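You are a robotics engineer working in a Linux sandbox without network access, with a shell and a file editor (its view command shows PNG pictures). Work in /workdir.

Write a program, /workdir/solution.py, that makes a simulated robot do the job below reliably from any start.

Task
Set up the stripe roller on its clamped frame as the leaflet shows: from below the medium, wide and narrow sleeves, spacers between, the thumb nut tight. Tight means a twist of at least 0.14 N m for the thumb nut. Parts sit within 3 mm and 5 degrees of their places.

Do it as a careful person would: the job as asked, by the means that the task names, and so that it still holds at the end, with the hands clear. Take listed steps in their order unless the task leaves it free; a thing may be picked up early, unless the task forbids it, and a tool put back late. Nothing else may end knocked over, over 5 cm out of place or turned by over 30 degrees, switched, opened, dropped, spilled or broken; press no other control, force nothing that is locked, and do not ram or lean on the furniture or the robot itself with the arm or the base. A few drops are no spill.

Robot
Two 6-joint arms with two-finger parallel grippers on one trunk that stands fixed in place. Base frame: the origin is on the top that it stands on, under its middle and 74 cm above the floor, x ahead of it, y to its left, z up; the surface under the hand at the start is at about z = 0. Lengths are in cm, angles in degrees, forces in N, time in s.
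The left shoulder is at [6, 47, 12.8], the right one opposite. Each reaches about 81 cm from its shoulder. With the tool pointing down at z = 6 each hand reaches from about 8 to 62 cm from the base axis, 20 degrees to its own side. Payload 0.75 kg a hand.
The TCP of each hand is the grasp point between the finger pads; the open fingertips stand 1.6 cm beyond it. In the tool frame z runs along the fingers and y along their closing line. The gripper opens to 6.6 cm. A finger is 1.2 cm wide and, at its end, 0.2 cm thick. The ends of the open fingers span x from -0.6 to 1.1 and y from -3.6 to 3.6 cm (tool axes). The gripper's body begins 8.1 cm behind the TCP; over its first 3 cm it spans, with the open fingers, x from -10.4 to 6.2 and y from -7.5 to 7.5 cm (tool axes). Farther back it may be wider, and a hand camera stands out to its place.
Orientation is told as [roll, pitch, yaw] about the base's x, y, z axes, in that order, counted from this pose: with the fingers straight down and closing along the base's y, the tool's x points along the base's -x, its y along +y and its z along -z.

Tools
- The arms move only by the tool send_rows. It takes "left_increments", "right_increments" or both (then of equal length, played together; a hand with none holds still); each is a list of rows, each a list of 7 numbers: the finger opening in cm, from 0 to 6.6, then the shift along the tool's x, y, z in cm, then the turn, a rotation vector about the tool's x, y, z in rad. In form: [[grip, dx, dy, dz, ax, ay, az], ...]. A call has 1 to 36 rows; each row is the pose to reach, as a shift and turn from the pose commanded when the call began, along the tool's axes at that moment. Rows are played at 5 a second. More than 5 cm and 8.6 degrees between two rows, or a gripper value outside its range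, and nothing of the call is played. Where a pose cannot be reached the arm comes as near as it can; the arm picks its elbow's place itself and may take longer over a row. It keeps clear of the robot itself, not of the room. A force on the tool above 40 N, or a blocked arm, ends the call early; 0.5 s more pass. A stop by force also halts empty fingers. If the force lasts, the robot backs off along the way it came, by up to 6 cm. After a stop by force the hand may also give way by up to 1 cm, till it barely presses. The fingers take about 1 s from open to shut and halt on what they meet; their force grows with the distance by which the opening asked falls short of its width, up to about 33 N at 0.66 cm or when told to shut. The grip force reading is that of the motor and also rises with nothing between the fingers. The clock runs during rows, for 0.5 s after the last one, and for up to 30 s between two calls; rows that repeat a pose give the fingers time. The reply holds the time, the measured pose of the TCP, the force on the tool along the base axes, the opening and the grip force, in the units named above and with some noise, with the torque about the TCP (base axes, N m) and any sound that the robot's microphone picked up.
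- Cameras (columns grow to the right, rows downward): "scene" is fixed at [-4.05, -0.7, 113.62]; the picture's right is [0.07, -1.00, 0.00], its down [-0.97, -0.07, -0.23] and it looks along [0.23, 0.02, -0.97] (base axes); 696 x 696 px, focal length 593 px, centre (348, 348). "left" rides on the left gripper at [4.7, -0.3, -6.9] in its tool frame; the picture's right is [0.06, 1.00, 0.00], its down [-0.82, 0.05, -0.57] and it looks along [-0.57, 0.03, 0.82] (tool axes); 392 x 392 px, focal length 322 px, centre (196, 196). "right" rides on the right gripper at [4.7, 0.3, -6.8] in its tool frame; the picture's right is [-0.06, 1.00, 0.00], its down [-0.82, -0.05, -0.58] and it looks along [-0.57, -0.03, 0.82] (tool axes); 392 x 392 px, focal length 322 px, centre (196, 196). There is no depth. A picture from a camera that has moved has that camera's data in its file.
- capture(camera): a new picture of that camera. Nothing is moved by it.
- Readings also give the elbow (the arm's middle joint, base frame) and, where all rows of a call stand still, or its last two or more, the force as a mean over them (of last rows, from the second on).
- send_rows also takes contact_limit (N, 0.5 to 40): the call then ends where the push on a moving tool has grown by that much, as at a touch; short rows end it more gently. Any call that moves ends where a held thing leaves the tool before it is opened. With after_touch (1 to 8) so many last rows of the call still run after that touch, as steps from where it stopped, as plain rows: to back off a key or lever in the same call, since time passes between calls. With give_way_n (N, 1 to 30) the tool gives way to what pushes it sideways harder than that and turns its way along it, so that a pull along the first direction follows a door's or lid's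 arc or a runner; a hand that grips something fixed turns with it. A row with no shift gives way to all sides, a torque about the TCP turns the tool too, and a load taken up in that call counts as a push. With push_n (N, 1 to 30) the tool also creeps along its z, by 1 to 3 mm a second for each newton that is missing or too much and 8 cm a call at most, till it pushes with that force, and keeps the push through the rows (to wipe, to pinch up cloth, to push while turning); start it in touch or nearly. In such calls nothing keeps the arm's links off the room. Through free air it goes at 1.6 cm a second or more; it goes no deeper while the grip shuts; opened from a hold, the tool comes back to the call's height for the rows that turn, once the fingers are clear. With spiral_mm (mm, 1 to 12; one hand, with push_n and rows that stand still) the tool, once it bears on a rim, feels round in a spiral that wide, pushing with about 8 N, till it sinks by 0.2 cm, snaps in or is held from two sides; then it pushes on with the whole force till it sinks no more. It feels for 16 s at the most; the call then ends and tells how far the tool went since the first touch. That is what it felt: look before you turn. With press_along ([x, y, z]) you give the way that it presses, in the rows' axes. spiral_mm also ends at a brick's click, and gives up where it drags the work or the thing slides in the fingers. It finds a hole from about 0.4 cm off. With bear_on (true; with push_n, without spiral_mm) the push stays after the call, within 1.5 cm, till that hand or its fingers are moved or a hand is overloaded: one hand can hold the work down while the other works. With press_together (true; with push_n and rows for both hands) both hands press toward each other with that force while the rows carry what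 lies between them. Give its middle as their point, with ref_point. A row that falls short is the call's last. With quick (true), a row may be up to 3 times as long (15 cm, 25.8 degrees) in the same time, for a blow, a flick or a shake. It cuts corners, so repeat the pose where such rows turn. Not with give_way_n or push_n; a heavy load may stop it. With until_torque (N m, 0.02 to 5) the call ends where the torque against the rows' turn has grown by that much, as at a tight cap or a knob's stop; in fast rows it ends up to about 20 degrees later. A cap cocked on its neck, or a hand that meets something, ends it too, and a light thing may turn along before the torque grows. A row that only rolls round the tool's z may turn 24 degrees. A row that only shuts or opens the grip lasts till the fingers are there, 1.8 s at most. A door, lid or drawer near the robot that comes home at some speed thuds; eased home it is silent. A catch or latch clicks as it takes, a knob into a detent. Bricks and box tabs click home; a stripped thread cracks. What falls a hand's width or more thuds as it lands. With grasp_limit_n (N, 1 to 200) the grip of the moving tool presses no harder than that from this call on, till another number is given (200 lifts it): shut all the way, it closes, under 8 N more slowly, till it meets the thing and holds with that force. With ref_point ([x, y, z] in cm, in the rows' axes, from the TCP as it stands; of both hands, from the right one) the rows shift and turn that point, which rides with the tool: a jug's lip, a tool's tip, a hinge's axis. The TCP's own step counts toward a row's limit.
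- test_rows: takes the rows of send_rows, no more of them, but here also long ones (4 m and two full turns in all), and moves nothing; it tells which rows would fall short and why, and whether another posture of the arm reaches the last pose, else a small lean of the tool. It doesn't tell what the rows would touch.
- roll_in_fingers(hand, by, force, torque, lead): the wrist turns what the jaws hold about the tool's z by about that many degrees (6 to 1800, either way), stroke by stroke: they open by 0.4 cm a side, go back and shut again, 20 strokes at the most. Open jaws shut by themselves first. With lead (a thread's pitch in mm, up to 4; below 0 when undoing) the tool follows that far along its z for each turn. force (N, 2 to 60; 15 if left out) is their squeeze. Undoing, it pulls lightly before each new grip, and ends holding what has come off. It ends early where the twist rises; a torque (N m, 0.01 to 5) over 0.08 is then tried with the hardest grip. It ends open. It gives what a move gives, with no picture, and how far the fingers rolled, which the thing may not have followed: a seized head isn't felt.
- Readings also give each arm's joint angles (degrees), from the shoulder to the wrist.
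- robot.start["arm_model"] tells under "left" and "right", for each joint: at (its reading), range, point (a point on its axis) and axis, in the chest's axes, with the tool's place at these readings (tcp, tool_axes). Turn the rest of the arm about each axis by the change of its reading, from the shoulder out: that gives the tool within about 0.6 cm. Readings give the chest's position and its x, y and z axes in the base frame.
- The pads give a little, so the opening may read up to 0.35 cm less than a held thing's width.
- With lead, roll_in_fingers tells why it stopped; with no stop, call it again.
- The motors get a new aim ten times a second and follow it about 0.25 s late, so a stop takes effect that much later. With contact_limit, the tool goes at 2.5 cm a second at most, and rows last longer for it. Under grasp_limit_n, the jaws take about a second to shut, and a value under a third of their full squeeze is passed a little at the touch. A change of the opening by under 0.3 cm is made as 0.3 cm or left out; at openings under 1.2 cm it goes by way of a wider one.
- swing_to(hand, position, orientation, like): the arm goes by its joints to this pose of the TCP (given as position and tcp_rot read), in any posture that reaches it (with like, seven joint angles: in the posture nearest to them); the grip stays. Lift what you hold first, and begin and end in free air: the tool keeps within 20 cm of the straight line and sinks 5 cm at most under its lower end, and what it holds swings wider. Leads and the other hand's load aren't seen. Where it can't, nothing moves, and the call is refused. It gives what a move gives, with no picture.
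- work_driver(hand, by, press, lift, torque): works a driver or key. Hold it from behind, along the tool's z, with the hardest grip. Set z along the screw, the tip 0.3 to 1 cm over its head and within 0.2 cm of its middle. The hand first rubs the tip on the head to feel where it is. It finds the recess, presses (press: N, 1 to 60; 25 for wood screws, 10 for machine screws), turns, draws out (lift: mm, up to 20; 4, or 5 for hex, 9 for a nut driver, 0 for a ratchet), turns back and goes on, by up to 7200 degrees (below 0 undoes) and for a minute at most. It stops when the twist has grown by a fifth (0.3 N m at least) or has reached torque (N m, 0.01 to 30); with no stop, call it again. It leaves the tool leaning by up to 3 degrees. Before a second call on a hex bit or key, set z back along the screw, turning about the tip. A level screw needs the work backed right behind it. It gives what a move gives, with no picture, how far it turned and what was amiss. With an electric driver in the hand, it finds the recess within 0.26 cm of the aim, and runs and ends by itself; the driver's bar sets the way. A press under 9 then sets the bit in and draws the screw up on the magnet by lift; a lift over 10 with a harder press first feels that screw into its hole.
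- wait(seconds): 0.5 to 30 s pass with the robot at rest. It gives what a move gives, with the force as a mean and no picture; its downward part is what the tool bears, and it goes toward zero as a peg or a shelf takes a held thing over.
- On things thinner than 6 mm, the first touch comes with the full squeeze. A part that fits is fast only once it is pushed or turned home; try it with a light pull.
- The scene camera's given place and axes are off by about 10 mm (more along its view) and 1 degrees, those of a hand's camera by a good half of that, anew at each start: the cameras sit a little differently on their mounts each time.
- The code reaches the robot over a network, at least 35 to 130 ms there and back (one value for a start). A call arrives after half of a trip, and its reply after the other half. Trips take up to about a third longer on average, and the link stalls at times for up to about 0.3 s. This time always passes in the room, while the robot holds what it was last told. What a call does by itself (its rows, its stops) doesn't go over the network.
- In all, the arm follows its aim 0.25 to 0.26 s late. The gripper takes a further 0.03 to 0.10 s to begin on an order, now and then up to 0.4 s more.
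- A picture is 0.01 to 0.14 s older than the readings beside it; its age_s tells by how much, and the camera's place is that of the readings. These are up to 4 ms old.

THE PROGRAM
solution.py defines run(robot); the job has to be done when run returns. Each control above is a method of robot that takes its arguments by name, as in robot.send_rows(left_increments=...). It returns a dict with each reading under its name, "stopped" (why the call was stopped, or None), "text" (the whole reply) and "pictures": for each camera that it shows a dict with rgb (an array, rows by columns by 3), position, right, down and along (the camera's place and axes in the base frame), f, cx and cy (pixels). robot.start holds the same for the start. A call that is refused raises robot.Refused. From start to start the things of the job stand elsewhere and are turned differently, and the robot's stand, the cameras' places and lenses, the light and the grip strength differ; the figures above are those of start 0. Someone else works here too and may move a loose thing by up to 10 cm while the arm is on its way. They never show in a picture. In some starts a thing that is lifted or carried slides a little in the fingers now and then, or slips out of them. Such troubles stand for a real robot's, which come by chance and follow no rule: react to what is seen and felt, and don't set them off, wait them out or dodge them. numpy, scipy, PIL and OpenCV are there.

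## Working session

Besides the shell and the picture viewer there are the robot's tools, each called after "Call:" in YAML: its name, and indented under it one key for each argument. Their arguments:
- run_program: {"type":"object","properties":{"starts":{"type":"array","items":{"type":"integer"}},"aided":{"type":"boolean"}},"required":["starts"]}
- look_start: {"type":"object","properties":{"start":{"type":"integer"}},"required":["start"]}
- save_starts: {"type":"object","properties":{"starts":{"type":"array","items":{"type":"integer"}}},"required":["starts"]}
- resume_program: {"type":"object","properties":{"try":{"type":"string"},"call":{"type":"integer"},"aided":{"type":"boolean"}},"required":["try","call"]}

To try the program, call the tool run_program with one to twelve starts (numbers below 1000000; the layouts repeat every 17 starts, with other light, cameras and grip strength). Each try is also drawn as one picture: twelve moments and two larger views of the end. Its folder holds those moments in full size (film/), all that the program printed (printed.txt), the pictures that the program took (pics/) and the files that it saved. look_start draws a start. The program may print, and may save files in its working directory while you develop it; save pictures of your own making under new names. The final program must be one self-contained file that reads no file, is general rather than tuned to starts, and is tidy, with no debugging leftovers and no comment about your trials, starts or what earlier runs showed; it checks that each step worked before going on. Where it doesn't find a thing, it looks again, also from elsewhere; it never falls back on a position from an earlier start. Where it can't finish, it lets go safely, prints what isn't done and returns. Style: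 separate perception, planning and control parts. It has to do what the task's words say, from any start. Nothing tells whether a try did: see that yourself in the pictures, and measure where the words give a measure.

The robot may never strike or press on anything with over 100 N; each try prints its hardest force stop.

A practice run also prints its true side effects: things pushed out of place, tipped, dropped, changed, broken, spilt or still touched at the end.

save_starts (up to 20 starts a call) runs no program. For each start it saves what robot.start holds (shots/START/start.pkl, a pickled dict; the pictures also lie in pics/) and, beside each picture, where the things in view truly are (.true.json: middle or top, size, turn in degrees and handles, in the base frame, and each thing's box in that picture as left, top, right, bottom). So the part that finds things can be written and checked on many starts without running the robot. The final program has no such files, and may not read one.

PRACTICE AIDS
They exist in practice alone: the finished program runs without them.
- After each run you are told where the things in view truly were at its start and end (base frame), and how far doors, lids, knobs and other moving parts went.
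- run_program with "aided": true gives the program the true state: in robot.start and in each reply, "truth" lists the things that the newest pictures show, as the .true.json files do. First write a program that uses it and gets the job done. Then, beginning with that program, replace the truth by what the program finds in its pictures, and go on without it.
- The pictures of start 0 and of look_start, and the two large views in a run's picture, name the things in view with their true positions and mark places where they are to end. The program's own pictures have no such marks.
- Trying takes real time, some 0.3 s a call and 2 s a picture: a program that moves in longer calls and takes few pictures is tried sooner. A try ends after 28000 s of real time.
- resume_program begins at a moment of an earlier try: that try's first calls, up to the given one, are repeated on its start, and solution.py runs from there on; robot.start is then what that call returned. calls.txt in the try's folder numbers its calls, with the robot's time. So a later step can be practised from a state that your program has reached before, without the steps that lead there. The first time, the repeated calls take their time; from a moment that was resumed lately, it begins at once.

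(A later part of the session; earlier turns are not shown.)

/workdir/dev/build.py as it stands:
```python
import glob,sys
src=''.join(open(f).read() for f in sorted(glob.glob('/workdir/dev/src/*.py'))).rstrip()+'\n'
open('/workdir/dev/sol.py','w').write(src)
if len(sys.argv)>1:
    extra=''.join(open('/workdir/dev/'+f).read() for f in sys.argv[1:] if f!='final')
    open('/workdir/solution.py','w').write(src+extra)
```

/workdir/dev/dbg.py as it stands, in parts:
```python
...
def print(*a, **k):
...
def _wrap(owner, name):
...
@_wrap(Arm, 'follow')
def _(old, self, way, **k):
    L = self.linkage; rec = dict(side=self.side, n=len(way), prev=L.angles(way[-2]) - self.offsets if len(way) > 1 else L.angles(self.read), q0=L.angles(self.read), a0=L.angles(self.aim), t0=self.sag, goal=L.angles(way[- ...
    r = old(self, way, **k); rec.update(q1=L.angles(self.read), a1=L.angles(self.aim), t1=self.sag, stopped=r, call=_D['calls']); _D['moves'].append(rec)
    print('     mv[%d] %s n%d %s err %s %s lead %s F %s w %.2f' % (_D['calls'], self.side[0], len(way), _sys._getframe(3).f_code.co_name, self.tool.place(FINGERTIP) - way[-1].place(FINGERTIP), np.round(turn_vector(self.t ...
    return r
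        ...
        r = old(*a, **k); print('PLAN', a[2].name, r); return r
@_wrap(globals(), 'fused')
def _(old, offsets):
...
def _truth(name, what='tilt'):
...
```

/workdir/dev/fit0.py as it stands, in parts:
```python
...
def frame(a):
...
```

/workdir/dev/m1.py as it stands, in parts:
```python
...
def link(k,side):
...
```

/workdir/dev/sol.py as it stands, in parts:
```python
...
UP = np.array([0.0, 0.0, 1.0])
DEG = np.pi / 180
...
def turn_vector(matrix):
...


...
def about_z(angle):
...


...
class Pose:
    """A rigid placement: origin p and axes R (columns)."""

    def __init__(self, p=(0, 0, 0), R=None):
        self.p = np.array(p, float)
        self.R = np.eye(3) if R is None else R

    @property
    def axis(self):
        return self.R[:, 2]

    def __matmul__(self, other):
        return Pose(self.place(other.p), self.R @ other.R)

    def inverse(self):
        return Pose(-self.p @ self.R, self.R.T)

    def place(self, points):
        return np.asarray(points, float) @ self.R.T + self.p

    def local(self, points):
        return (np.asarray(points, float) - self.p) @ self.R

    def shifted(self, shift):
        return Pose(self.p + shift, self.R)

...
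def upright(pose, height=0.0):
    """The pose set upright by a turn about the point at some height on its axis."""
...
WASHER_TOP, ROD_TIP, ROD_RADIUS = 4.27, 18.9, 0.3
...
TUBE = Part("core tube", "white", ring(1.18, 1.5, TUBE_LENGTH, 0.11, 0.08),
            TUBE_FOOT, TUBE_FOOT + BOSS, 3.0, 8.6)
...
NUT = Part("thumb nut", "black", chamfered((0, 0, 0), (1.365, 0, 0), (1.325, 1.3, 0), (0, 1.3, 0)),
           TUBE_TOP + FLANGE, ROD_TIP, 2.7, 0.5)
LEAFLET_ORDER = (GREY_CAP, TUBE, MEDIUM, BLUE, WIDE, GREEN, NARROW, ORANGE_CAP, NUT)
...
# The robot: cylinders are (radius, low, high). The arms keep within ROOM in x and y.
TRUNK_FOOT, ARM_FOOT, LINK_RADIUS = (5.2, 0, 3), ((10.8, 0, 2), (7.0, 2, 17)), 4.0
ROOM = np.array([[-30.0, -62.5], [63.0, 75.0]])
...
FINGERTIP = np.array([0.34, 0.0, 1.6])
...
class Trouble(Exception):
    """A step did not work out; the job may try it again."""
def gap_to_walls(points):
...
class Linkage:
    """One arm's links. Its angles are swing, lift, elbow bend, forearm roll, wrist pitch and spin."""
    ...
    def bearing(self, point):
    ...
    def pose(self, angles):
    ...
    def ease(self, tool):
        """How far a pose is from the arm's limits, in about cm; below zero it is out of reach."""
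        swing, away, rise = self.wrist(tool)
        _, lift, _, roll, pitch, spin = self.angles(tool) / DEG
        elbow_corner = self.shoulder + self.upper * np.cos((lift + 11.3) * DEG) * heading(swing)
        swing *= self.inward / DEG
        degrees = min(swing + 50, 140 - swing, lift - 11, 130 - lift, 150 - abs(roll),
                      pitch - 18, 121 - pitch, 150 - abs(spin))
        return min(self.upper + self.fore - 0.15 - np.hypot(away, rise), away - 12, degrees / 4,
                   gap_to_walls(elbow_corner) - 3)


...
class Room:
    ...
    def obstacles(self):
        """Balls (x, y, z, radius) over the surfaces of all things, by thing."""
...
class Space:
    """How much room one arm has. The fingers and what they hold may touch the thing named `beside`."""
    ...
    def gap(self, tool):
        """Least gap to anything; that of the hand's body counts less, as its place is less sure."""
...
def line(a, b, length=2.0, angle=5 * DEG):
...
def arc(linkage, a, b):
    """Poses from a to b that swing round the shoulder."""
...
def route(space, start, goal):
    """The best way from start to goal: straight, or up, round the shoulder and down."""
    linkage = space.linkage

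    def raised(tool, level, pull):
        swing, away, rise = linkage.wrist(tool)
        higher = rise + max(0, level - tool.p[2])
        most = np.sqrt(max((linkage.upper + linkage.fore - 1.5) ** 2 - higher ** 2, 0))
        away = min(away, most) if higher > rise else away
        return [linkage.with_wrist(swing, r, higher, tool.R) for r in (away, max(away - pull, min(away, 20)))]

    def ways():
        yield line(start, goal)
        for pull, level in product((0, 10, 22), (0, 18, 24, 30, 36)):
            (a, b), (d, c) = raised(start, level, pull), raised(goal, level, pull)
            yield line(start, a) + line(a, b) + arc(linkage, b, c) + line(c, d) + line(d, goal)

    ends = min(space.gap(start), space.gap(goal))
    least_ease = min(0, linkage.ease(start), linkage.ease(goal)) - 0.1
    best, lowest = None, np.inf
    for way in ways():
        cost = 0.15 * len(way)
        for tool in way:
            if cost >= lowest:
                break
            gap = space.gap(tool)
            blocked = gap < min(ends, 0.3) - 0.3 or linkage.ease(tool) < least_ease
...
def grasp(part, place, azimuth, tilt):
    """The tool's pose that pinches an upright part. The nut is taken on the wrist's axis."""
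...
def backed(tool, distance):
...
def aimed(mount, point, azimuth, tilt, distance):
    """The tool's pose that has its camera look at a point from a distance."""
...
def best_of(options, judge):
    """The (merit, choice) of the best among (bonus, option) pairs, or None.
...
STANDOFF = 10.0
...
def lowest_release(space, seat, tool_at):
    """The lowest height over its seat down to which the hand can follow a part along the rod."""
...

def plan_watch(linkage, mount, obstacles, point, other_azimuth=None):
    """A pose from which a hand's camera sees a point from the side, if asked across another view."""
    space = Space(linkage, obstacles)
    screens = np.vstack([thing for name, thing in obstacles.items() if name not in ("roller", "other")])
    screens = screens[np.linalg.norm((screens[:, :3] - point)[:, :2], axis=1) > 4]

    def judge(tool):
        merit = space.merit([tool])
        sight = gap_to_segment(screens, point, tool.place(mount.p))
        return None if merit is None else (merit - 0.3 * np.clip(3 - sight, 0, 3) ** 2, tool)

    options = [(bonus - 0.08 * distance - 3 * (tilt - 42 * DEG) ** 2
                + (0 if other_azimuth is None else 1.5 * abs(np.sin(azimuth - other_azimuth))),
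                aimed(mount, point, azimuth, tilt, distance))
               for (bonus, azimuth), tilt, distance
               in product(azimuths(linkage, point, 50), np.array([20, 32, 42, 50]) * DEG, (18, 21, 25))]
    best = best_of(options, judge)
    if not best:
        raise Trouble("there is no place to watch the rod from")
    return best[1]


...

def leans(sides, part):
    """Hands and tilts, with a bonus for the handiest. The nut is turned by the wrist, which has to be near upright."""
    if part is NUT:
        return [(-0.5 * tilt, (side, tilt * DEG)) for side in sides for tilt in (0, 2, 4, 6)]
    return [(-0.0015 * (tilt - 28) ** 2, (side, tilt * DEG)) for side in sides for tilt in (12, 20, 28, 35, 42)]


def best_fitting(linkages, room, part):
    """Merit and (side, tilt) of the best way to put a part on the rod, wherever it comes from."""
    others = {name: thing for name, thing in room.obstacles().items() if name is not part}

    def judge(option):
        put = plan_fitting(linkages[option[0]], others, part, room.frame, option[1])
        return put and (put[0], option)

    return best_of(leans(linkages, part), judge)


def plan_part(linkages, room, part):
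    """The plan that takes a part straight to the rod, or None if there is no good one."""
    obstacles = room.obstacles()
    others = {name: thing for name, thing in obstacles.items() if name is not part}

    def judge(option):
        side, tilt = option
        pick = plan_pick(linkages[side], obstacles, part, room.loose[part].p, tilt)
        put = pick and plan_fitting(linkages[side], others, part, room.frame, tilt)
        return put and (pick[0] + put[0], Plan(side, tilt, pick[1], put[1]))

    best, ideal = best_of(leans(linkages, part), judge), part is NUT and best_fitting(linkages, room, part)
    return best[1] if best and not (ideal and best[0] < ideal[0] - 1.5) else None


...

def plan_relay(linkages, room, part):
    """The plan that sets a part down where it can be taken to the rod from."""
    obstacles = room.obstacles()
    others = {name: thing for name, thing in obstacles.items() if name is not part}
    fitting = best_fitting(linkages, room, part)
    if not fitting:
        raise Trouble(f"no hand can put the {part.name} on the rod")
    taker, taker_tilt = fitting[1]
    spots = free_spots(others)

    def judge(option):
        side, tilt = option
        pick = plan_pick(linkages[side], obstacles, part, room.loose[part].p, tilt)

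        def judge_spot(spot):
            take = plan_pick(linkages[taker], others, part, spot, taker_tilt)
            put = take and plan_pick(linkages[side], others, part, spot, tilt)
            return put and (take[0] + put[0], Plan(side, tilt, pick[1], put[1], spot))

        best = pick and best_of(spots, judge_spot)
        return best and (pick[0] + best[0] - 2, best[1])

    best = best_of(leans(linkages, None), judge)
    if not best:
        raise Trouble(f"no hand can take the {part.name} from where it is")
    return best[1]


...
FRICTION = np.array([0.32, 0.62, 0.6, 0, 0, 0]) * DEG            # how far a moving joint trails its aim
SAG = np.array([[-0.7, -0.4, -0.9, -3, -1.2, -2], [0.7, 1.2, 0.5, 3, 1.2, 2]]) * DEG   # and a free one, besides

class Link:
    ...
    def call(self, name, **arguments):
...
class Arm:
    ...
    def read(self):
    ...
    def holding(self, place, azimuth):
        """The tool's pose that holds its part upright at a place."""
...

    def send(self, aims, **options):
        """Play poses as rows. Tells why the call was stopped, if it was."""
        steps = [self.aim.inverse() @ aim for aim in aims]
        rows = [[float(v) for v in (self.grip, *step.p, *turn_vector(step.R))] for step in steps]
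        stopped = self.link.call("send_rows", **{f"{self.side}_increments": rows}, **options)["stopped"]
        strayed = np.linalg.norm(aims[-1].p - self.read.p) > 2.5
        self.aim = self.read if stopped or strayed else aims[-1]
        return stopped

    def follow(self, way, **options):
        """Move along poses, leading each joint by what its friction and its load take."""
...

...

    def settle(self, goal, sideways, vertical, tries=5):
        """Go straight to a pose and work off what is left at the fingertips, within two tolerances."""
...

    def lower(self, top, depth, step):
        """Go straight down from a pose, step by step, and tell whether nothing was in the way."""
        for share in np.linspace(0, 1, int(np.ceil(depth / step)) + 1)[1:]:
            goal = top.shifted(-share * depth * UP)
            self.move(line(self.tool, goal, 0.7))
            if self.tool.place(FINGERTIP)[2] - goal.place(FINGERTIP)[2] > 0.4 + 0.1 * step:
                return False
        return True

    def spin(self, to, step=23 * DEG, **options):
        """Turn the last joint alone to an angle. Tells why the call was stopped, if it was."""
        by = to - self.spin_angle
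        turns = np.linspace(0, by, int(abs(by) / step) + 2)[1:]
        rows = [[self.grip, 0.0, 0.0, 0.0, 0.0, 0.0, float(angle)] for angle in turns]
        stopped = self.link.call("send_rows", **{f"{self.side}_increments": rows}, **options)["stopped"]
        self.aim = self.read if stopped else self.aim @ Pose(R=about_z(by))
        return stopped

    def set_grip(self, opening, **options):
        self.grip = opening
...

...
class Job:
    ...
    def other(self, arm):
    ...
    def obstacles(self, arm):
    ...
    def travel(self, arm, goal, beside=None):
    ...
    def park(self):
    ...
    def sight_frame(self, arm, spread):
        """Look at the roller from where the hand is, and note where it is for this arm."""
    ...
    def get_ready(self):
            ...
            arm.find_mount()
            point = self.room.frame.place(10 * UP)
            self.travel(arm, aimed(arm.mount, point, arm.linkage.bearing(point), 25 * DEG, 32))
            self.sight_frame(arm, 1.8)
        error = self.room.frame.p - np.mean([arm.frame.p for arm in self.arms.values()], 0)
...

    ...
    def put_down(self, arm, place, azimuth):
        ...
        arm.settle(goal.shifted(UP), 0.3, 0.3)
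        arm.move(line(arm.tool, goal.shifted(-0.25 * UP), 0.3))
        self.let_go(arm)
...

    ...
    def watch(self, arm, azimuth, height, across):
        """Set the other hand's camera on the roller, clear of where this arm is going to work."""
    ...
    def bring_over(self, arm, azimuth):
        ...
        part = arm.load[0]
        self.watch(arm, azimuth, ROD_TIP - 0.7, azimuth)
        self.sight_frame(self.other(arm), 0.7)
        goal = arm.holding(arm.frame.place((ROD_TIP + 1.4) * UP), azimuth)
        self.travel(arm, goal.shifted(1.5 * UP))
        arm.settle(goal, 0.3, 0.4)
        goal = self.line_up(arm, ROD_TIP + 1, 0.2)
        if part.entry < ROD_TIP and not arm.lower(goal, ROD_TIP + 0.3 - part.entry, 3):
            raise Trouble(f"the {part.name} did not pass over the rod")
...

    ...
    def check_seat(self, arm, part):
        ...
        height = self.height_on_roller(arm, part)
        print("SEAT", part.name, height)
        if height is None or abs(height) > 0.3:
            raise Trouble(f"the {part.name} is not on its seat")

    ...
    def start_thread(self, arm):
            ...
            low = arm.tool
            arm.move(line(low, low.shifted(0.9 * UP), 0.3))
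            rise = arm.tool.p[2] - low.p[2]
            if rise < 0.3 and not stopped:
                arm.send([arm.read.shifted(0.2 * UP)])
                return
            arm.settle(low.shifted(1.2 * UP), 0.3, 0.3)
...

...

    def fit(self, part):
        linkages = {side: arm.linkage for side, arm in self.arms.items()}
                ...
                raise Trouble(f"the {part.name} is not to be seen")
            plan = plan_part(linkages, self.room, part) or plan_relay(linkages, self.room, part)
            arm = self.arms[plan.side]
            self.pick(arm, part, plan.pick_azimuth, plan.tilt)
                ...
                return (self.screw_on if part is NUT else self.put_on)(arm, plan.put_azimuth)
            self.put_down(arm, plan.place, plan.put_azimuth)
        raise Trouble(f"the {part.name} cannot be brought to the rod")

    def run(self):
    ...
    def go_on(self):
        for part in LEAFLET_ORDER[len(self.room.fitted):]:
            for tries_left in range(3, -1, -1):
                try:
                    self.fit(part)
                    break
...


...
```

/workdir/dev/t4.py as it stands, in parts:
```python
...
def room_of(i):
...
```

```bash
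cd /workdir/dev; cat > ed.py <<'E'
def sub(f,a,b,n=1):
    import glob
    f=glob.glob('/workdir/dev/src/%s*'%f)[0] if f[0].isdigit() else f
    s=open(f).read(); assert s.count(a)>=1,(f,a); assert n==0 or s.count(a)==n,(f,a,s.count(a)); open(f,'w').write(s.replace(a,b))
def between(f,a,b,new):
    import glob
    f=glob.glob('/workdir/dev/src/%s*'%f)[0]; s=open(f).read(); i=s.index(a); j=s.index(b,i+1) if b else len(s); open(f,'w').write(s[:i]+new+s[j:])
E
python3 - <<'E'
from ed import *
sub('20','((10.8, 0, 2), (7.0, 2, 17)), 4.0','((10.8, 0, 2), (9.6, 2, 13), (7.5, 13, 18)), 4.0')
sub('50','gap_to_walls(elbow_corner) - 3)','gap_to_walls(elbow_corner) - 5.5)')
sub('50','''    ends = min(space.gap(start), space.gap(goal))
''','''    if space.gap(goal) < -0.8 or linkage.ease(goal) < -0.8:
        raise Trouble("the arm has no room where it has to go")
    ends = min(space.gap(start), space.gap(goal))
''')
sub('50','''def plan_watch(linkage, mount, obstacles, point, other_azimuth=None):''','''def plan_watch(linkage, mount, obstacles, point, other_azimuth=None, nearest=18, best_tilt=42 * DEG):''')
sub('50','3 * (tilt - 42 * DEG) ** 2','3 * (tilt - best_tilt) ** 2')
sub('50','np.array([20, 32, 42, 50]) * DEG, (18, 21, 25))]','np.array([10, 22, 32, 42, 50]) * DEG,\n                          nearest + np.array([0, 3, 7]))]')
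between('50','def leans(','def best_fitting','''def leans(sides, part, failed=()):
    """Hands and tilts, with a bonus for the handiest and against those of plans that failed.

    The nut is turned by the wrist, which has to be near upright.
    """
    tilts = {t: -0.5 * t for t in (0, 2, 4, 6)} if part is NUT else {
        t: -0.0015 * (t - 28) ** 2 for t in (12, 20, 28, 35, 42)}
    return [(bonus - sum(0.4 + 0.6 * (plan.tilt == tilt * DEG) for plan in failed if plan.side == side),
             (side, tilt * DEG)) for side in sides for tilt, bonus in tilts.items()]


''')
sub('50','def plan_part(linkages, room, part):','def plan_part(linkages, room, part, failed):')
sub('50','''    best, ideal = best_of(leans(linkages, part), judge), part is NUT and best_fitting(linkages, room, part)
    return best[1] if best and not (ideal and best[0] < ideal[0] - 1.5) else None''','''    best, ideal = best_of(leans(linkages, part, failed), judge), part is NUT and best_fitting(linkages, room, part)
    return best[1] if best and not (ideal and best[0] < ideal[0] - 1.5) else None''')
sub('50','def plan_relay(linkages, room, part):','def plan_relay(linkages, room, part, failed):')
sub('50','best = best_of(leans(linkages, None), judge)','best = best_of(leans(linkages, None, failed), judge)')

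sub('60','''SAG = np.array([[-0.7, -0.4, -0.9, -3, -1.2, -2], [0.7, 1.2, 0.5, 3, 1.2, 2]]) * DEG   # and a free one, besides''','''MOST_SAG = np.array([0.8, 2.2, 2.4, 4.5, 2.0, 3.5]) * DEG        # and how far its load may draw it off''')
between('60','    def follow(','    def settle(','''    def follow(self, way, free=True):
        """Move along poses, leading each joint by its friction and its sag, which a move through free air shows."""
        for first in range(0, len(way), 34):
            angles, trail = self.linkage.angles(self.read), self.trail
            aims, last = [], angles
            for tool in way[first:first + 34]:
                goal = self.linkage.angles(tool) - self.offsets
                trail = np.where(np.abs(goal - last) > 0.03 * DEG, np.sign(goal - last) * FRICTION, trail)
                aims.append(self.linkage.pose(goal + self.sag + trail))
                last = goal
            aims = [step for a, b in zip([self.aim] + aims, aims) for step in line(a, b, 4.5, 8 * DEG)]
            for part in range(0, len(aims), 36):
                stopped = self.send(aims[part:part + 36])
                if stopped:
                    return stopped
            if free:
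                moved = np.abs(self.linkage.angles(self.read) - angles) > 1.5 * DEG
                self.sag = np.clip(self.behind - np.where(moved, trail, self.trail), -MOST_SAG, MOST_SAG)
        return None

    def move(self, way, free=True):
        stopped = self.follow(way, free)
        if stopped:
            raise Trouble(f"the {self.side} arm was stopped: {stopped}")

''')
sub('60','''    @property
    def held(self):''','''    @property
    def behind(self):
        return self.linkage.angles(self.aim) - self.linkage.angles(self.read)

    @property
    def trail(self):
        """The share of friction in how far each joint is behind its aim."""
        return np.clip(self.behind - self.sag, -FRICTION, FRICTION)

    @property
    def held(self):''')
between('60','    def send(','    def follow(','''    def play(self, rows, aim, **options):
        """Play rows that end at an aim. Tells why the hand did not get there, if it did not."""
        reply = self.link.call("send_rows", **{f"{self.side}_increments": rows}, **options)
        stopped = reply["stopped"] or reply.get(f"{self.side} hand out of reach, approached as far as the arm can")
        self.aim = self.read if reply["stopped"] else aim
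        return stopped

    def send(self, aims, **options):
        steps = [self.aim.inverse() @ aim for aim in aims]
        rows = [[float(v) for v in (self.grip, *step.p, *turn_vector(step.R))] for step in steps]
        return self.play(rows, aims[-1], **options)

''')
E
grep -n "lead \[0. 0. 0.\]" ../runs/018_start[123]/printed.txt | wc -l; grep -n "lead \[0. 0. 0.\]" ../runs/018_start[23]/printed.txt | cut -c1-200 | head; sed -n 440,443p ../runs/018_start1/printed.txt | cut -c1-200; grep -c "stopped=None" ../runs/018_start[23]/printed.txt;  grep -A1 "stopped=None" ../runs/018_start[23]/printed.txt | grep mv | cut -c1-200 | head -20
```

```text
46
../runs/018_start2/printed.txt:297:     mv[173] l n4 pick err [-0.1  -0.18 -0.26] [ 0.2  0.3 -0.1] lead [0. 0. 0.] F [ 0.1  0.  -1.8] w 4.07
../runs/018_start3/printed.txt:120:     mv[71] l n4 pick err [-0.08 -0.06 -0.67] [0.3 0.5 0. ] lead [0. 0. 0.] F [ 0.1 -0.4 -1.2] w 2.96
../runs/018_start3/printed.txt:171:     mv[110] r n22 travel err [ 1.64 -0.73  1.51] [ 1.2 -1.  -2.5] lead [0. 0. 0.] F [ 6.7 -5.4  8.6] w 6.60
../runs/018_start3/printed.txt:175:     mv[112] l n25 travel err [-23.95 -10.39 -18.21] [ -0.2   0.9 -56.1] lead [0. 0. 0.] F [-5.1  3.9 -9.3] w 2.98
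../runs/018_start3/printed.txt:177:     mv[113] l n31 settle err [-22.55  -8.68 -17.9 ] [  3.6   2.8 -48.2] lead [0. 0. 0.] F [-0.2  1.5 -0.7] w 2.98
../runs/018_start3/printed.txt:217:     mv[142] r n22 travel err [ 4.14 -7.96  2.41] [-1.4  4.8 -7.8] lead [0. 0. 0.] F [-1.  -0.9 -0.5] w 6.60
   [257] send_rows stopped=None | 
     mv[257] r n7 settle err [-0.18 -0.22  0.7 ] [-0.4  0.4  0.6] lead [-0.27  0.25 -1.14] F [0.8 0.2 0.2] w 6.35
   [258] send_rows stopped=None | 
     mv[258] r n1 settle err [-0.19 -0.22  0.69] [-0.3  0.4  0.6] lead [-0.39  0.5  -1.41] F [-0.7 -0.5  0.7] w 6.35
../runs/018_start2/printed.txt:0
../runs/018_start3/printed.txt:3
../runs/018_start3/printed.txt-     mv[110] r n22 travel err [ 1.64 -0.73  1.51] [ 1.2 -1.  -2.5] lead [0. 0. 0.] F [ 6.7 -5.4  8.6] w 6.60
../runs/018_start3/printed.txt-     mv[112] l n25 travel err [-23.95 -10.39 -18.21] [ -0.2   0.9 -56.1] lead [0. 0. 0.] F [-5.1  3.9 -9.3] w 2.98
../runs/018_start3/printed.txt-     mv[142] r n22 travel err [ 4.14 -7.96  2.41] [-1.4  4.8 -7.8] lead [0. 0. 0.] F [-1.  -0.9 -0.5] w 6.60
```

```bash
cd /workdir/dev; python3 - <<'E'
from ed import *
between('60','    def play(','    def send(','''    def play(self, rows, aim, **options):
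        """Play rows that end at an aim. Tells why the hand did not get there, if it did not."""
        reply = self.link.call("send_rows", **{f"{self.side}_increments": rows}, **options)
        self.aim = self.read if reply["stopped"] else aim
        if not reply["stopped"] and "out of reach" in reply["text"]:
            self.aim = self.linkage.pose(self.linkage.angles(self.read) + self.sag + self.trail)
            if np.linalg.norm(self.aim.p - aim.p) > 1:
                return "the pose is out of reach"
        return reply["stopped"]

''')
between('60','    def lower(','    def set_grip(','''    def lower(self, top, depth, step):
        """Go straight down from a pose, step by step, and tell whether nothing was in the way."""
        count = int(np.ceil(depth / step))
        for k in range(count):
            goal = top.shifted(-(k + 1) / count * depth * UP)
            self.move(line(self.tool, goal, 0.7), free=k == 0 and step < 0.35)
            if self.tool.place(FINGERTIP)[2] - goal.place(FINGERTIP)[2] > 0.45 + 0.1 * step:
                return False
        return True

    def spin(self, to, step=23 * DEG, **options):
        """Turn the last joint alone to an angle. Tells why it did not get there, if it did not."""
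        by = to - self.spin_angle
        turns = np.linspace(0, by, int(abs(by) / step) + 2)[1:]
        rows = [[self.grip, 0.0, 0.0, 0.0, 0.0, 0.0, float(angle)] for angle in turns]
        return self.play(rows, self.aim @ Pose(R=about_z(by)), **options)

''')
sub('70','''            point = self.room.frame.place(10 * UP)
            self.travel(arm, aimed(arm.mount, point, arm.linkage.bearing(point), 25 * DEG, 32))
''','''            self.travel(arm, plan_watch(arm.linkage, arm.mount, self.obstacles(arm), self.room.frame.place(10 * UP),
                                        nearest=28, best_tilt=25 * DEG))
''')
sub('70','''        self.watch(arm, azimuth, ROD_TIP - 0.7, azimuth)
        self.sight_frame(self.other(arm), 0.7)
        goal = arm.holding(arm.frame.place((ROD_TIP + 1.4) * UP), azimuth)
        self.travel(arm, goal.shifted(1.5 * UP))
''','''        goal = arm.holding(arm.frame.place((ROD_TIP + 1.4) * UP), azimuth)
        self.travel(arm, goal.shifted((0.8 if part is NUT else 1.5) * UP))
        self.watch(arm, azimuth, ROD_TIP - 0.7, azimuth)
        self.sight_frame(self.other(arm), 0.7)
''')
sub('70','''        print("SEAT", part.name, height)
        if height is None or abs(height) > 0.3:''','''        if height is None or abs(height) > (0.25 if part is NUT else 0.55):''')
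sub('70','''        arm.move(line(low, low.shifted(0.9 * UP), 0.3))
''','''        arm.move(line(low, low.shifted(0.9 * UP), 0.3), free=False)
''')
sub('70','''                arm.send([arm.read.shifted(0.2 * UP)])
''','''                arm.move([arm.tool.shifted(-0.05 * UP)], free=False)
''')
sub('70','''        arm.move(line(arm.tool, goal.shifted(-0.25 * UP), 0.3))''','''        arm.move(line(arm.tool, goal.shifted(-0.25 * UP), 0.3), free=False)''')
sub('70','''            plan = plan_part(linkages, self.room, part) or plan_relay(linkages, self.room, part)
''','''            plan = plan_part(linkages, self.room, part, tried) or plan_relay(linkages, self.room, part, tried)
            tried.append(plan)
''')
sub('70','''            self.put_down(arm, plan.place, plan.put_azimuth)
''','''            self.put_down(arm, plan.place, plan.put_azimuth)
            tried.pop()
''')
sub('70','def fit(self, part):','def fit(self, part, tried):')
sub('70','''            for tries_left in range(3, -1, -1):
                try:
                    self.fit(part)''','''            tried = []
            for tries_left in range(3, -1, -1):
                try:
                    self.fit(part, tried)''')
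sub('dbg.py','''def _(old, self, way, **k):''','''def _(old, self, way, *a, **k):''')
sub('dbg.py','''r = old(self, way, **k); rec''','''r = old(self, way, *a, **k); rec''')
sub('dbg.py',"@_wrap(globals(), 'fused')","""@_wrap(Job, 'height_on_roller')
def _(old, self, arm, part):
    r = old(self, arm, part); print('SEAT', part.name, r, _truth(part.name)); return r
@_wrap(globals(), 'fused')""")
E
python3 build.py dbg.py; cat t7.py | head -50
```

```text
from t4 import *
for i in map(int,sys.argv[1:]):
    s,r=room_of(i); L={h:Linkage(s['arm_model'][h],np.array(s['chest position'])) for h in('left','right')}; t=time.time()
    r.fitted=list(LEAFLET_ORDER[:-1]); r.loose={NUT:r.loose[NUT]}
    b=best_fitting(L,r,NUT); p=plan_part(L,r,NUT) or plan_relay(L,r,NUT)
    print(i,r.frame.p,r.loose[NUT].p,'%.1f'%b[0],b[1][0],round(b[1][1]/DEG),'|',p.side,round(p.tilt/DEG),p.place,'%.0fs'%(time.time()-t))
```

```bash
cd /workdir/dev; cat t4.py | head -30; cat > t8.py <<'E'
from t4 import *
import sol as S
def dry(i):
    s,r=room_of(i); L={h:Linkage(s['arm_model'][h],np.array(s['chest position'])) for h in('left','right')}; t=time.time()
    class Rb: start=s
    job=Job(Rb); job.room=r; log=[]; worst=[9,None]
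    class A(Arm):
        tool=None; width=6.6
    for h,a in job.arms.items():
        tl=a.tool; a.__class__=A; a.tool=tl; a.frame=r.frame
    def travel(arm,goal,beside=None,tag=''):
        sp=Space(arm.linkage,job.obstacles(arm),arm.width,arm.load,beside); w=route(sp,arm.tool,goal)
        g=min(sp.gap(x) for x in w)
        if g<0.8: log.append('%s:%s %.1f(%.1f,%.1f)'%(cur[0],tag or sys._getframe(1).f_code.co_name,g,sp.gap(arm.tool),sp.gap(goal)))
        arm.tool=goal
    job.travel=travel; cur=['start']
    job.park()
    for arm in job.arms.values(): travel(arm,plan_watch(arm.linkage,arm.mount,job.obstacles(arm),r.frame.place(10*UP),nearest=28,best_tilt=25*DEG))
    out=[]
    for part in LEAFLET_ORDER:
        cur[0]=part.name[:4]
        while True:
            job.park()
            p=plan_part(L,r,part,[]) or plan_relay(L,r,part,[]); arm=job.arms[p.side]; place=r.loose[part].p
            out.append('%s%d%s'%(p.side[0],round(p.tilt/DEG),'' if p.place is None else '*'))
            g=grasp(part,place,p.pick_azimuth,p.tilt); travel(arm,backed(g,STANDOFF),tag='standoff')
            arm.load=part,g.inverse()@Pose(place); arm.width=part.grip_width; del r.loose[part]; arm.tool=g.shifted(3*UP)
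            if p.place is None: break
            g=arm.holding(p.place,p.put_azimuth); travel(arm,g.shifted(5*UP),tag='relay'); arm.load=None; arm.tool=backed(g,7); r.loose[part]=Pose(p.place)
        az=p.put_azimuth
        travel(arm,arm.holding(r.frame.place((ROD_TIP+1.4+(0.8 if part is NUT else 1.5))*UP),az),tag='over')
        job.watch(arm,az,ROD_TIP-0.7,az)
        if part is TUBE:
            arm.tool=arm.holding(r.frame.place((part.entry+0.7)*UP),az); job.watch(arm,az,part.entry,az)
        sp=Space(arm.linkage,r.obstacles(),part.release,beside='roller')
        low=lowest_release(sp,part.seat,lambda h:arm.holding(r.frame.place(h*UP),az))
        if low>part.seat+0.1: out[-1]+='(%.1f)'%(low-part.seat)
        arm.tool=backed(arm.holding(r.frame.place(low*UP),az),3.5 if part is NUT else 7); arm.load=None; arm.width=part.release; r.fitted.append(part)
        a=job.other(arm) if part is NUT else arm
        travel(a,plan_watch(a.linkage,a.mount,job.obstacles(a),r.frame.place(max(part.seat,9)*UP)),tag='seat')
    job.park()
    print(i,' '.join(out),'|',log,'%.0fs'%(time.time()-t),flush=True)
for i in map(int,sys.argv[1:]):
    try: dry(i)
    except Trouble as e:
        import traceback; print(i,'TROUBLE',e,[f.name+':%d'%f.lineno for f in traceback.extract_tb(e.__traceback__)],flush=True)
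E
(python3 t8.py 0 2 4 6 8 10 12 14 16 > a.txt 2>&1 & python3 t8.py 1 3 5 7 9 11 13 15 > b.txt 2>&1; wait); cat a.txt b.txt | sort -n | cut -c1-330
```

```text
import sol as S, time, sys, pickle
from sol import *
from viz import *
np.set_printoptions(precision=1,suppress=True,linewidth=200)
key={'grey':GREY_CAP,'core':TUBE,'medium':MEDIUM,'blue spacer':BLUE,'wide':WIDE,'green':GREEN,'narrow':NARROW,'orange':ORANGE_CAP,'thumb':NUT}
def room_of(i):
    s=pickle.load(open(f'../shots/{i}/start.pkl','rb')); v=View(s['pictures']['scene'])
    T=json.load(open(f'../shots/{i}/pics/000_scene.true.json'))['things']
    tr={p:np.array(t['centre'])*[1,1,0] for t in T for k,p in key.items() if t['name'].startswith(k)}
    r=Room(); r.leaflet=find_leaflet(v); r.frame=find_frame(v).pose; P=find_parts(v.without(r.hulls()),[BLUE,ORANGE_CAP,TUBE])
    r.shift(np.median([tr[p]-P[p].pose.p for p in P],0)*[1,1,0]); r.frame=Pose(r.frame.p*[1,1,0]); r.loose={p:Pose(c) for p,c in tr.items()}
    return s,r
if __name__=='__main__':
  for i in map(int,sys.argv[1:]):
    s,r=room_of(i); L={h:Linkage(s['arm_model'][h],np.array(s['chest position'])) for h in('left','right')}
    print('start',i,r.frame.p)
    for part in LEAFLET_ORDER:
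        if part in r.loose:
            t=time.time(); ob=r.obstacles(); out=[]
            for h,l in L.items():
                for tilt in (0,20,27,34,41):
                    a=plan_pick(l,ob,part,r.loose[part].p,tilt*DEG)
                    b=a and plan_fitting(l,{k:v for k,v in ob.items() if k is not part},part,r.frame,tilt*DEG)
                    if a and b: out.append((round(a[0]+b[0],1),h[0],tilt,round(a[0],1),round((a[1]-l.bearing(r.loose[part].p))/DEG),round(b[0],1),round((b[1]-l.bearing(r.frame.p))/DEG)))
            print('  ',part.name[:6],r.loose[part].p[:2],'%.1fs'%(time.time()-t),[tuple(x if isinstance(x,str) else float(x) for x in o) for o in sorted(out,reverse=True)[:2]])
            del r.loose[part]
        r.fitted.append(part)
                                                      ~~~~~~~~~~^^^^^^
                  ~~~~~~~^^^^^^^^^^^^^^^^^^^^^^^^^^^^^^^^^^^^^^
         ~~~^^^
       [1.6, 1.3]]), seat=np.float64(15.67), entry=17.17, grip_width=5.5, grip_height=0.7)
       [1.7, 0. ],
       [1.7, 1.4],
       [2.6, 0. ],
       [2.6, 1.4],
       [2.8, 0.2],
       [2.8, 1.2],
      ~~~~~~~~~^^^^^^^^^^^^^
    best, ideal = best_of(leans(linkages, part, failed), judge), part is NUT and best_fitting(linkages, room, part)
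    p=plan_part(L,r,part,[]) or plan_relay(L,r,part,[]); arm=job.arms[p.side]; place=r.loose[part].p
    pick = plan_pick(linkages[side], obstacles, part, room.loose[part].p, tilt)
    try: dry(i)
    verdict = judge(option)
  File "/workdir/dev/sol.py", line 1052, in best_of
  File "/workdir/dev/sol.py", line 1166, in judge
  File "/workdir/dev/sol.py", line 1170, in plan_part
  File "/workdir/dev/t8.py", line 24, in dry
  File "/workdir/dev/t8.py", line 44, in <module>
0 r28(2.5) l42 l35(0.5) r28 l28 r28 l28 r28 l28* r0 | [] 14s
KeyError: Part(name='narrow sleeve', colour='yellow', section=array([[1.6, 0.1],
Traceback (most recent call last):
1 l35(0.5) r28 l35(0.5) r28 l28 r28 l28 l28 l20* r0 | [] 11s
2 l35(0.5) r28 l35(0.5) l28 r28 r20 l28 r35 l28* r2 | [] 10s
3 l35(0.5) l35 l35(0.5) r28 l28 r28 l28 r28 l20* r0 | [] 13s
4 l42 r28 l35(0.5) r28 l28 r28 l20 r28 r12* r0 | ['thum:relay 0.6(0.7,5.1)'] 18s
5 l35(0.5) r28 l35(0.5) r28 l28 r28 l12 l28 l28* r0 | ['gree:over 0.7(1.4,2.9)', 'narr:watch 0.0(8.0,1.7)'] 16s
7 l35(0.5) r35 l35(0.5) r28 r28 r20 l28 r20 l28* r0 | [] 11s
9 l35(0.5) l35 l35(0.5) r28 l28 r28 l20 r35 l35* r2 | [] 11s
11 TROUBLE there is no free way for the arm ['<module>:44', 'dry:32', 'watch:1628', 'travel:12', 'route:1018']
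13 l35(0.5) r35 l35(0.5) r28 l35 r20 l28 r28 l35* r0 | [] 13s
15 TROUBLE there is no free way for the arm ['<module>:44', 'dry:32', 'watch:1628', 'travel:12', 'route:1018']
```

```bash
cd /workdir/dev; python3 - <<'E'
from ed import *
sub('t8.py',"        cur[0]=part.name[:4]\n","        cur[0]=part.name[:4]\n        if part not in r.loose: r.fitted.append(part); out.append('?'); continue\n")
sub('t8.py',"w=route(sp,arm.tool,goal)\n","""w=None
        try: w=route(sp,arm.tool,goal)
        except Trouble:
            print(i,cur,arm.side,'goal',goal.p,arm.linkage.angles(goal)/DEG,'ease %.1f'%arm.linkage.ease(goal),{getattr(k,'name',k):round(Space(arm.linkage,{k:v}).gap(goal),1) for k,v in job.obstacles(arm).items() if Space(arm.linkage,{k:v}).gap(goal)<5}); raise
""")
E
(python3 t8.py 6 8 10 12 > a.txt 2>&1 & python3 t8.py 11 15 14 16 > b.txt 2>&1; wait); cat a.txt b.txt | sort -n | cut -c1-330
```

```text
6 l35(0.5) r20 l35(0.5) r28 l28 r28 ? r28 l42* r2 | [] 12s
8 l35(0.5) l28 l35(0.5) r28 r28 r28 l28 r28 l20* r0 | [] 12s
10 l35(0.5) r20 l35(0.5) r28 r35 r28 l35 r20 r0 | [] 10s
11 TROUBLE there is no free way for the arm ['<module>:48', 'dry:36', 'watch:1628', 'travel:13', 'route:1018']
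11 ['thum'] right goal [ 12.2 -11.3  21.4] [ 99.4  91.9 105.6 -42.5  61.9  78.9] ease 3.1 {}
12 l35(0.5) r28 l35(0.5) r28 l28 r28 l20 r28 l28* r0 | [] 11s
14 TROUBLE there is no free way for the arm ['<module>:48', 'dry:36', 'watch:1628', 'travel:13', 'route:1018']
14 ['narr'] right goal [ 22.1 -11.4  18.5] [ 84.8  88.1 111.8 -56.8  49.9  88.8] ease 5.0 {'other': np.float64(1.5)}
15 TROUBLE there is no free way for the arm ['<module>:48', 'dry:36', 'watch:1628', 'travel:13', 'route:1018']
15 ['grey'] right goal [ 17.1 -11.9  19.9] [ 89.9  92.3 109.  -42.4  54.7  75. ] ease 2.8 {'other': np.float64(1.7)}
16 l35(0.5) r28 l35(0.5) r28 l28 r28 l20 l28 l20* r0 | [] 10s
```

```bash
cd /workdir/dev; python3 - <<'E'
from ed import *
sub('50','''    """The best way from start to goal: straight, or up, round the shoulder and down."""''','''    """The best way from start to goal: straight; up, round the shoulder and down; or by a detour."""''')
sub('50','''            yield line(start, a) + line(a, b) + arc(linkage, b, c) + line(c, d) + line(d, goal)
''','''            yield line(start, a) + line(a, b) + arc(linkage, b, c) + line(c, d) + line(d, goal)
        dice = np.random.default_rng(0)
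        for count in range(300):
            if lowest < 12 + count / 2:
                return
            a, c = (backed(tool, dice.uniform(0, 8)).shifted(dice.uniform(0, 16) * dice.random() * UP)
                    for tool in (start, goal))
            direct = arc(linkage, a, c)
            b = direct[dice.integers(len(direct))].shifted([*dice.normal(0, 6, 2), dice.uniform(0, 10)])
            yield line(start, a) + arc(linkage, a, b) + arc(linkage, b, c) + line(c, goal)
''')
E
python3 build.py dbg.py; (python3 t8.py 5 4 11 > a.txt 2>&1 & python3 t8.py 15 14 0 > b.txt 2>&1; wait); cat a.txt b.txt | sort -n | cut -c1-330
```

```text
0 r28(2.5) l42 l35(0.5) r28 l28 r28 l28 r28 l28* r0 | [] 15s
4 l42 r28 l35(0.5) r28 l28 r28 l20 r28 r12* r0 | [] 18s
5 l35(0.5) r28 l35(0.5) r28 l28 r28 l12 l28 l28* r0 | [] 16s
11 r28(2.5) r28 l35(0.5) l28 l28 r20 l28 r28 l0 | [] 13s
14 l35(0.5) r20 l35(0.5) l28 l28 r28 l28 r28 l20* r0 | [] 11s
15 l35(0.5) r28 l35(0.5) l35 l20 r28 l28 r28 r0 | ['wide:watch 0.1(8.0,1.9)', 'narr:watch 0.8(8.0,2.5)'] 13s
```

Call:
run_program:
  starts: [1,2,4,5,6,7]
  aided: true

```text
start 1: the program ran to its end; ended at 717 s after 474 calls; force stops 0; side effects: none; picture: runs/021_start1/film.png
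truly, at the start (base frame, cm): grey end cap middle [12.7, 7.0, 1.1], turned 139.0 degrees; orange end cap middle [19.2, -8.8, 1.1], turned -143.0 degrees; core tube middle [41.4, -28.4, 6.0], turned -50.0 degrees; medium roller sleeve middle [15.3, 21.2, 1.3], turned -85.0 degrees; blue spacer middle [19.9, -21.7, 1.2], turned -16.0 degrees; wide roller sleeve middle [31.9, 22.2, 2.1], turned 97.0 degrees; green spacer middle [21.4, -37.8, 0.7], turned -17.0 degrees; narrow roller sleeve middle [30.7, 38.2, 0.7], turned -64.0 degrees; thumb nut middle [32.5, 10.8, 0.8], turned -135.0 degrees; red tester pot middle [22.5, 70.0, 1.5], turned -85.0 degrees; leaflet middle [51.8, 19.6, 13.3], turned -82.0 degrees; blue tester pot middle [12.5, 71.0, 1.5], turned -110.0 degrees
truly, at the end (base frame, cm): orange end cap middle [30.5, -1.9, 17.0], turned -141.0 degrees; medium roller sleeve middle [30.6, -1.9, 6.3], turned -109.0 degrees; blue spacer middle [30.6, -1.9, 8.8], turned 43.0 degrees; wide roller sleeve middle [30.6, -1.9, 12.1], turned 108.0 degrees; green spacer middle [30.6, -1.9, 14.9], turned -78.0 degrees; narrow roller sleeve middle [30.6, -1.9, 16.3], turned -78.0 degrees; thumb nut middle [30.5, -2.0, 18.9], turned 176.0 degrees; leaflet middle [51.8, 19.6, 13.3], turned -82.0 degrees; blue tester pot middle [12.5, 71.0, 1.5], turned -110.0 degrees
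[474] Done.
[474] END calls 474 real 496

start 2: the program ran to its end; ended at 851 s after 591 calls; force stops 0; side effects: none; picture: runs/021_start2/film.png
truly, at the start (base frame, cm): grey end cap middle [31.6, 30.6, 1.1], turned 178.0 degrees; orange end cap middle [47.3, -13.5, 1.1], turned 17.0 degrees; core tube middle [27.0, -32.1, 6.0], turned -84.0 degrees; medium roller sleeve middle [25.2, 20.9, 1.3], turned 91.0 degrees; blue spacer middle [18.1, -12.6, 1.2], turned 151.0 degrees; wide roller sleeve middle [28.5, 11.2, 2.1], turned 171.0 degrees; green spacer middle [39.3, -41.4, 0.7], turned 25.0 degrees; narrow roller sleeve middle [36.3, 42.2, 0.7], turned 55.0 degrees; thumb nut middle [27.5, 1.8, 0.8], turned -63.0 degrees; leaflet middle [52.8, 23.6, 13.3], turned -91.0 degrees
truly, at the end (base frame, cm): orange end cap middle [35.5, -2.0, 17.0], turned -54.0 degrees; medium roller sleeve middle [35.5, -2.0, 6.3], turned 107.0 degrees; blue spacer middle [35.4, -2.0, 8.8], turned 160.0 degrees; wide roller sleeve middle [35.4, -2.0, 12.1], turned 160.0 degrees; green spacer middle [35.4, -2.0, 14.9], turned 80.0 degrees; narrow roller sleeve middle [35.4, -2.0, 16.3], turned 20.0 degrees; thumb nut middle [35.5, -2.0, 18.9], turned -157.0 degrees; leaflet middle [52.8, 23.6, 13.3], turned -91.0 degrees
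[331]    SOUND[331] ['heard: thud']
[331] Trying again: the left arm was stopped: stopped in row 18 (left hand): the held thing left the tool; the commanded pose is now the measured one
[565] Trying again: the thumb nut is not to be seen on the rod
[574] Trying again: the thumb nut is not where it was
[581] Trying again: the thumb nut is not where it was
[588] Giving up: the thumb nut is not where it was
[591] Not done: the thumb nut and what follows it
[591] END calls 591 real 584

start 4: the program ran to its end; ended at 836 s after 526 calls; force stops 0; side effects: none; picture: runs/021_start4/film.png
truly, at the start (base frame, cm): grey end cap middle [36.5, -15.6, 1.1], turned -7.0 degrees; orange end cap middle [5.9, -10.9, 1.1], turned 98.0 degrees; core tube middle [19.0, -35.8, 6.0], turned -124.0 degrees; medium roller sleeve middle [10.2, 14.1, 1.3], turned -116.0 degrees; blue spacer middle [15.8, -5.8, 1.2], turned -78.0 degrees; wide roller sleeve middle [21.4, 12.1, 2.1], turned -111.0 degrees; green spacer middle [18.6, -16.6, 0.7], turned 127.0 degrees; narrow roller sleeve middle [21.7, 32.4, 0.7], turned 13.0 degrees; thumb nut middle [33.1, 0.5, 0.8], turned -67.0 degrees; leaflet middle [46.9, 21.1, 13.3], turned -90.0 degrees; right window middle [71.2, 55.3, 53.7], turned to 0.0 degrees (shut 0.0, open 40.0)
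truly, at the end (base frame, cm): orange end cap middle [25.5, -2.0, 17.0], turned 45.0 degrees; medium roller sleeve middle [25.5, -2.0, 6.3], turned -133.0 degrees; blue spacer middle [25.6, -1.9, 8.8], turned -57.0 degrees; wide roller sleeve middle [25.6, -1.9, 12.1], turned -84.0 degrees; green spacer middle [25.6, -2.0, 14.9], turned -173.0 degrees; narrow roller sleeve middle [25.6, -1.9, 16.3], turned 28.0 degrees; thumb nut middle [25.5, -2.0, 18.9], turned -147.0 degrees; leaflet middle [46.9, 21.1, 13.3], turned -90.0 degrees; right window middle [71.2, 55.3, 53.7], turned to 0.0 degrees (shut 0.0, open 40.0)
truly, parts that move: right window turns from 0 (shut) to 40 (open) degrees: 0 at the start, 0 to 0 on the way, 0 at the end
[235] Trying again: the wide sleeve is not where it was
[526] Done.
[526] END calls 526 real 564

start 5: the program ran to its end; ended at 754 s after 489 calls; force stops 0; side effects: none; picture: runs/021_start5/film.png
truly, at the start (base frame, cm): grey end cap middle [16.9, 8.2, 1.1], turned 59.0 degrees; orange end cap middle [11.9, -0.1, 1.1], turned -61.0 degrees; core tube middle [36.0, -23.7, 6.0], turned 80.0 degrees; medium roller sleeve middle [14.7, 16.6, 1.3], turned -78.0 degrees; blue spacer middle [11.1, -8.0, 1.2], turned 72.0 degrees; wide roller sleeve middle [28.5, 22.1, 2.1], turned -95.0 degrees; green spacer middle [22.0, -26.2, 0.7], turned 117.0 degrees; narrow roller sleeve middle [18.7, 32.4, 0.7], turned -171.0 degrees; thumb nut middle [27.3, 6.1, 0.8], turned 154.0 degrees; leaflet middle [43.3, 12.9, 13.3], turned -91.0 degrees; right window middle [71.2, 55.3, 53.7], turned to 0.0 degrees (shut 0.0, open 40.0)
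truly, at the end (base frame, cm): orange end cap middle [25.5, -2.0, 17.0], turned -16.0 degrees; medium roller sleeve middle [25.4, -2.0, 6.3], turned -41.0 degrees; blue spacer middle [25.4, -2.0, 8.8], turned 87.0 degrees; wide roller sleeve middle [25.5, -1.9, 12.1], turned -146.0 degrees; green spacer middle [25.5, -1.9, 14.9], turned 100.0 degrees; narrow roller sleeve middle [25.5, -2.0, 16.3], turned -172.0 degrees; thumb nut middle [25.5, -2.0, 18.9], turned 80.0 degrees; leaflet middle [43.3, 12.9, 13.3], turned -91.0 degrees; right window middle [71.2, 55.3, 53.7], turned to 0.0 degrees (shut 0.0, open 40.0)
truly, parts that move: right window turns from 0 (shut) to 40 (open) degrees: 0 at the start, 0 to 0 on the way, 0 at the end
[489] Done.
[489] END calls 489 real 509

start 6: the program ran to its end; ended at 692 s after 508 calls; force stops 0; side effects: none; picture: runs/021_start6/film.png
truly, at the start (base frame, cm): grey end cap middle [16.8, 28.6, 1.1], turned -28.0 degrees; orange end cap middle [25.6, 7.6, 1.1], turned -18.0 degrees; core tube middle [42.0, -14.8, 6.0], turned 162.0 degrees; medium roller sleeve middle [16.7, 17.7, 1.3], turned 13.0 degrees; blue spacer middle [26.7, -6.5, 1.2], turned 105.0 degrees; wide roller sleeve middle [37.5, 22.3, 2.1], turned 16.0 degrees; green spacer middle [20.5, -36.3, 0.7], turned -44.0 degrees; thumb nut middle [33.5, 4.1, 0.8], turned -16.0 degrees; leaflet middle [55.1, 13.7, 13.3], turned -85.0 degrees
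truly, at the end (base frame, cm): grey end cap middle [35.5, -2.0, 5.3], turned -100.0 degrees; orange end cap middle [35.5, -2.0, 17.0], turned -23.0 degrees; medium roller sleeve middle [35.5, -2.0, 6.3], turned 52.0 degrees; blue spacer middle [35.6, -1.9, 8.8], turned 138.0 degrees; wide roller sleeve middle [35.6, -1.9, 12.1], turned -36.0 degrees; green spacer middle [35.6, -1.9, 14.9], turned -126.0 degrees; narrow roller sleeve middle [35.6, -1.9, 16.3], turned -152.0 degrees; thumb nut middle [35.5, -2.0, 19.3], turned 32.0 degrees; leaflet middle [55.1, 13.7, 13.3], turned -85.0 degrees
[493] Trying again: the thumb nut is not to be seen on the rod
[500] Trying again: the thumb nut is not to be seen
[503] Trying again: the thumb nut is not to be seen
[506] Giving up: the thumb nut is not to be seen
[508] Not done: the thumb nut and what follows it
[508] END calls 508 real 499

start 7: the program ran to its end; ended at 450 s after 302 calls; force stops 0; side effects: none; picture: runs/021_start7/film.png
truly, at the start (base frame, cm): grey end cap middle [11.8, -14.8, 1.1], turned 8.0 degrees; orange end cap middle [47.7, -13.0, 1.1], turned 51.0 degrees; core tube middle [10.9, -31.6, 6.0], turned 26.0 degrees; medium roller sleeve middle [26.9, 18.8, 1.3], turned 160.0 degrees; blue spacer middle [21.1, -28.7, 1.2], turned -125.0 degrees; wide roller sleeve middle [31.1, 8.0, 2.1], turned -59.0 degrees; green spacer middle [22.1, -45.9, 0.7], turned 128.0 degrees; narrow roller sleeve middle [27.6, 32.4, 0.7], turned -43.0 degrees; thumb nut middle [39.1, 5.2, 0.8], turned -95.0 degrees; red tester pot middle [27.5, 65.0, 1.5], turned -85.0 degrees; blue tester pot middle [17.5, 66.0, 1.5], turned -110.0 degrees
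truly, at the end (base frame, cm): grey end cap middle [35.5, -7.0, 5.3], turned 51.0 degrees; orange end cap middle [47.7, -13.0, 1.1], turned 51.0 degrees; core tube middle [35.4, -7.0, 11.1], turned -84.0 degrees; medium roller sleeve middle [35.4, -6.9, 6.4], turned -177.0 degrees; blue spacer middle [35.4, -6.9, 8.8], turned -154.0 degrees; wide roller sleeve middle [35.4, -7.0, 12.1], turned -61.0 degrees; green spacer middle [22.1, -45.9, 0.7], turned 128.0 degrees; narrow roller sleeve middle [27.6, 32.4, 0.7], turned -43.0 degrees; thumb nut middle [39.1, 5.2, 0.8], turned -95.0 degrees; red tester pot middle [27.5, 65.0, 1.5], turned -85.0 degrees; blue tester pot middle [17.5, 66.0, 1.5], turned -110.0 degrees; leaflet middle [57.1, 16.6, 13.3], turned -81.0 degrees
[269] Trying again: the right arm was stopped: the pose is out of reach
[279] Trying again: the right arm was stopped: the pose is out of reach
[289] Trying again: the right arm was stopped: the pose is out of reach
[299] Giving up: the right arm was stopped: the pose is out of reach
[302] Not done: the green spacer and what follows it
[302] END calls 302 real 285
```

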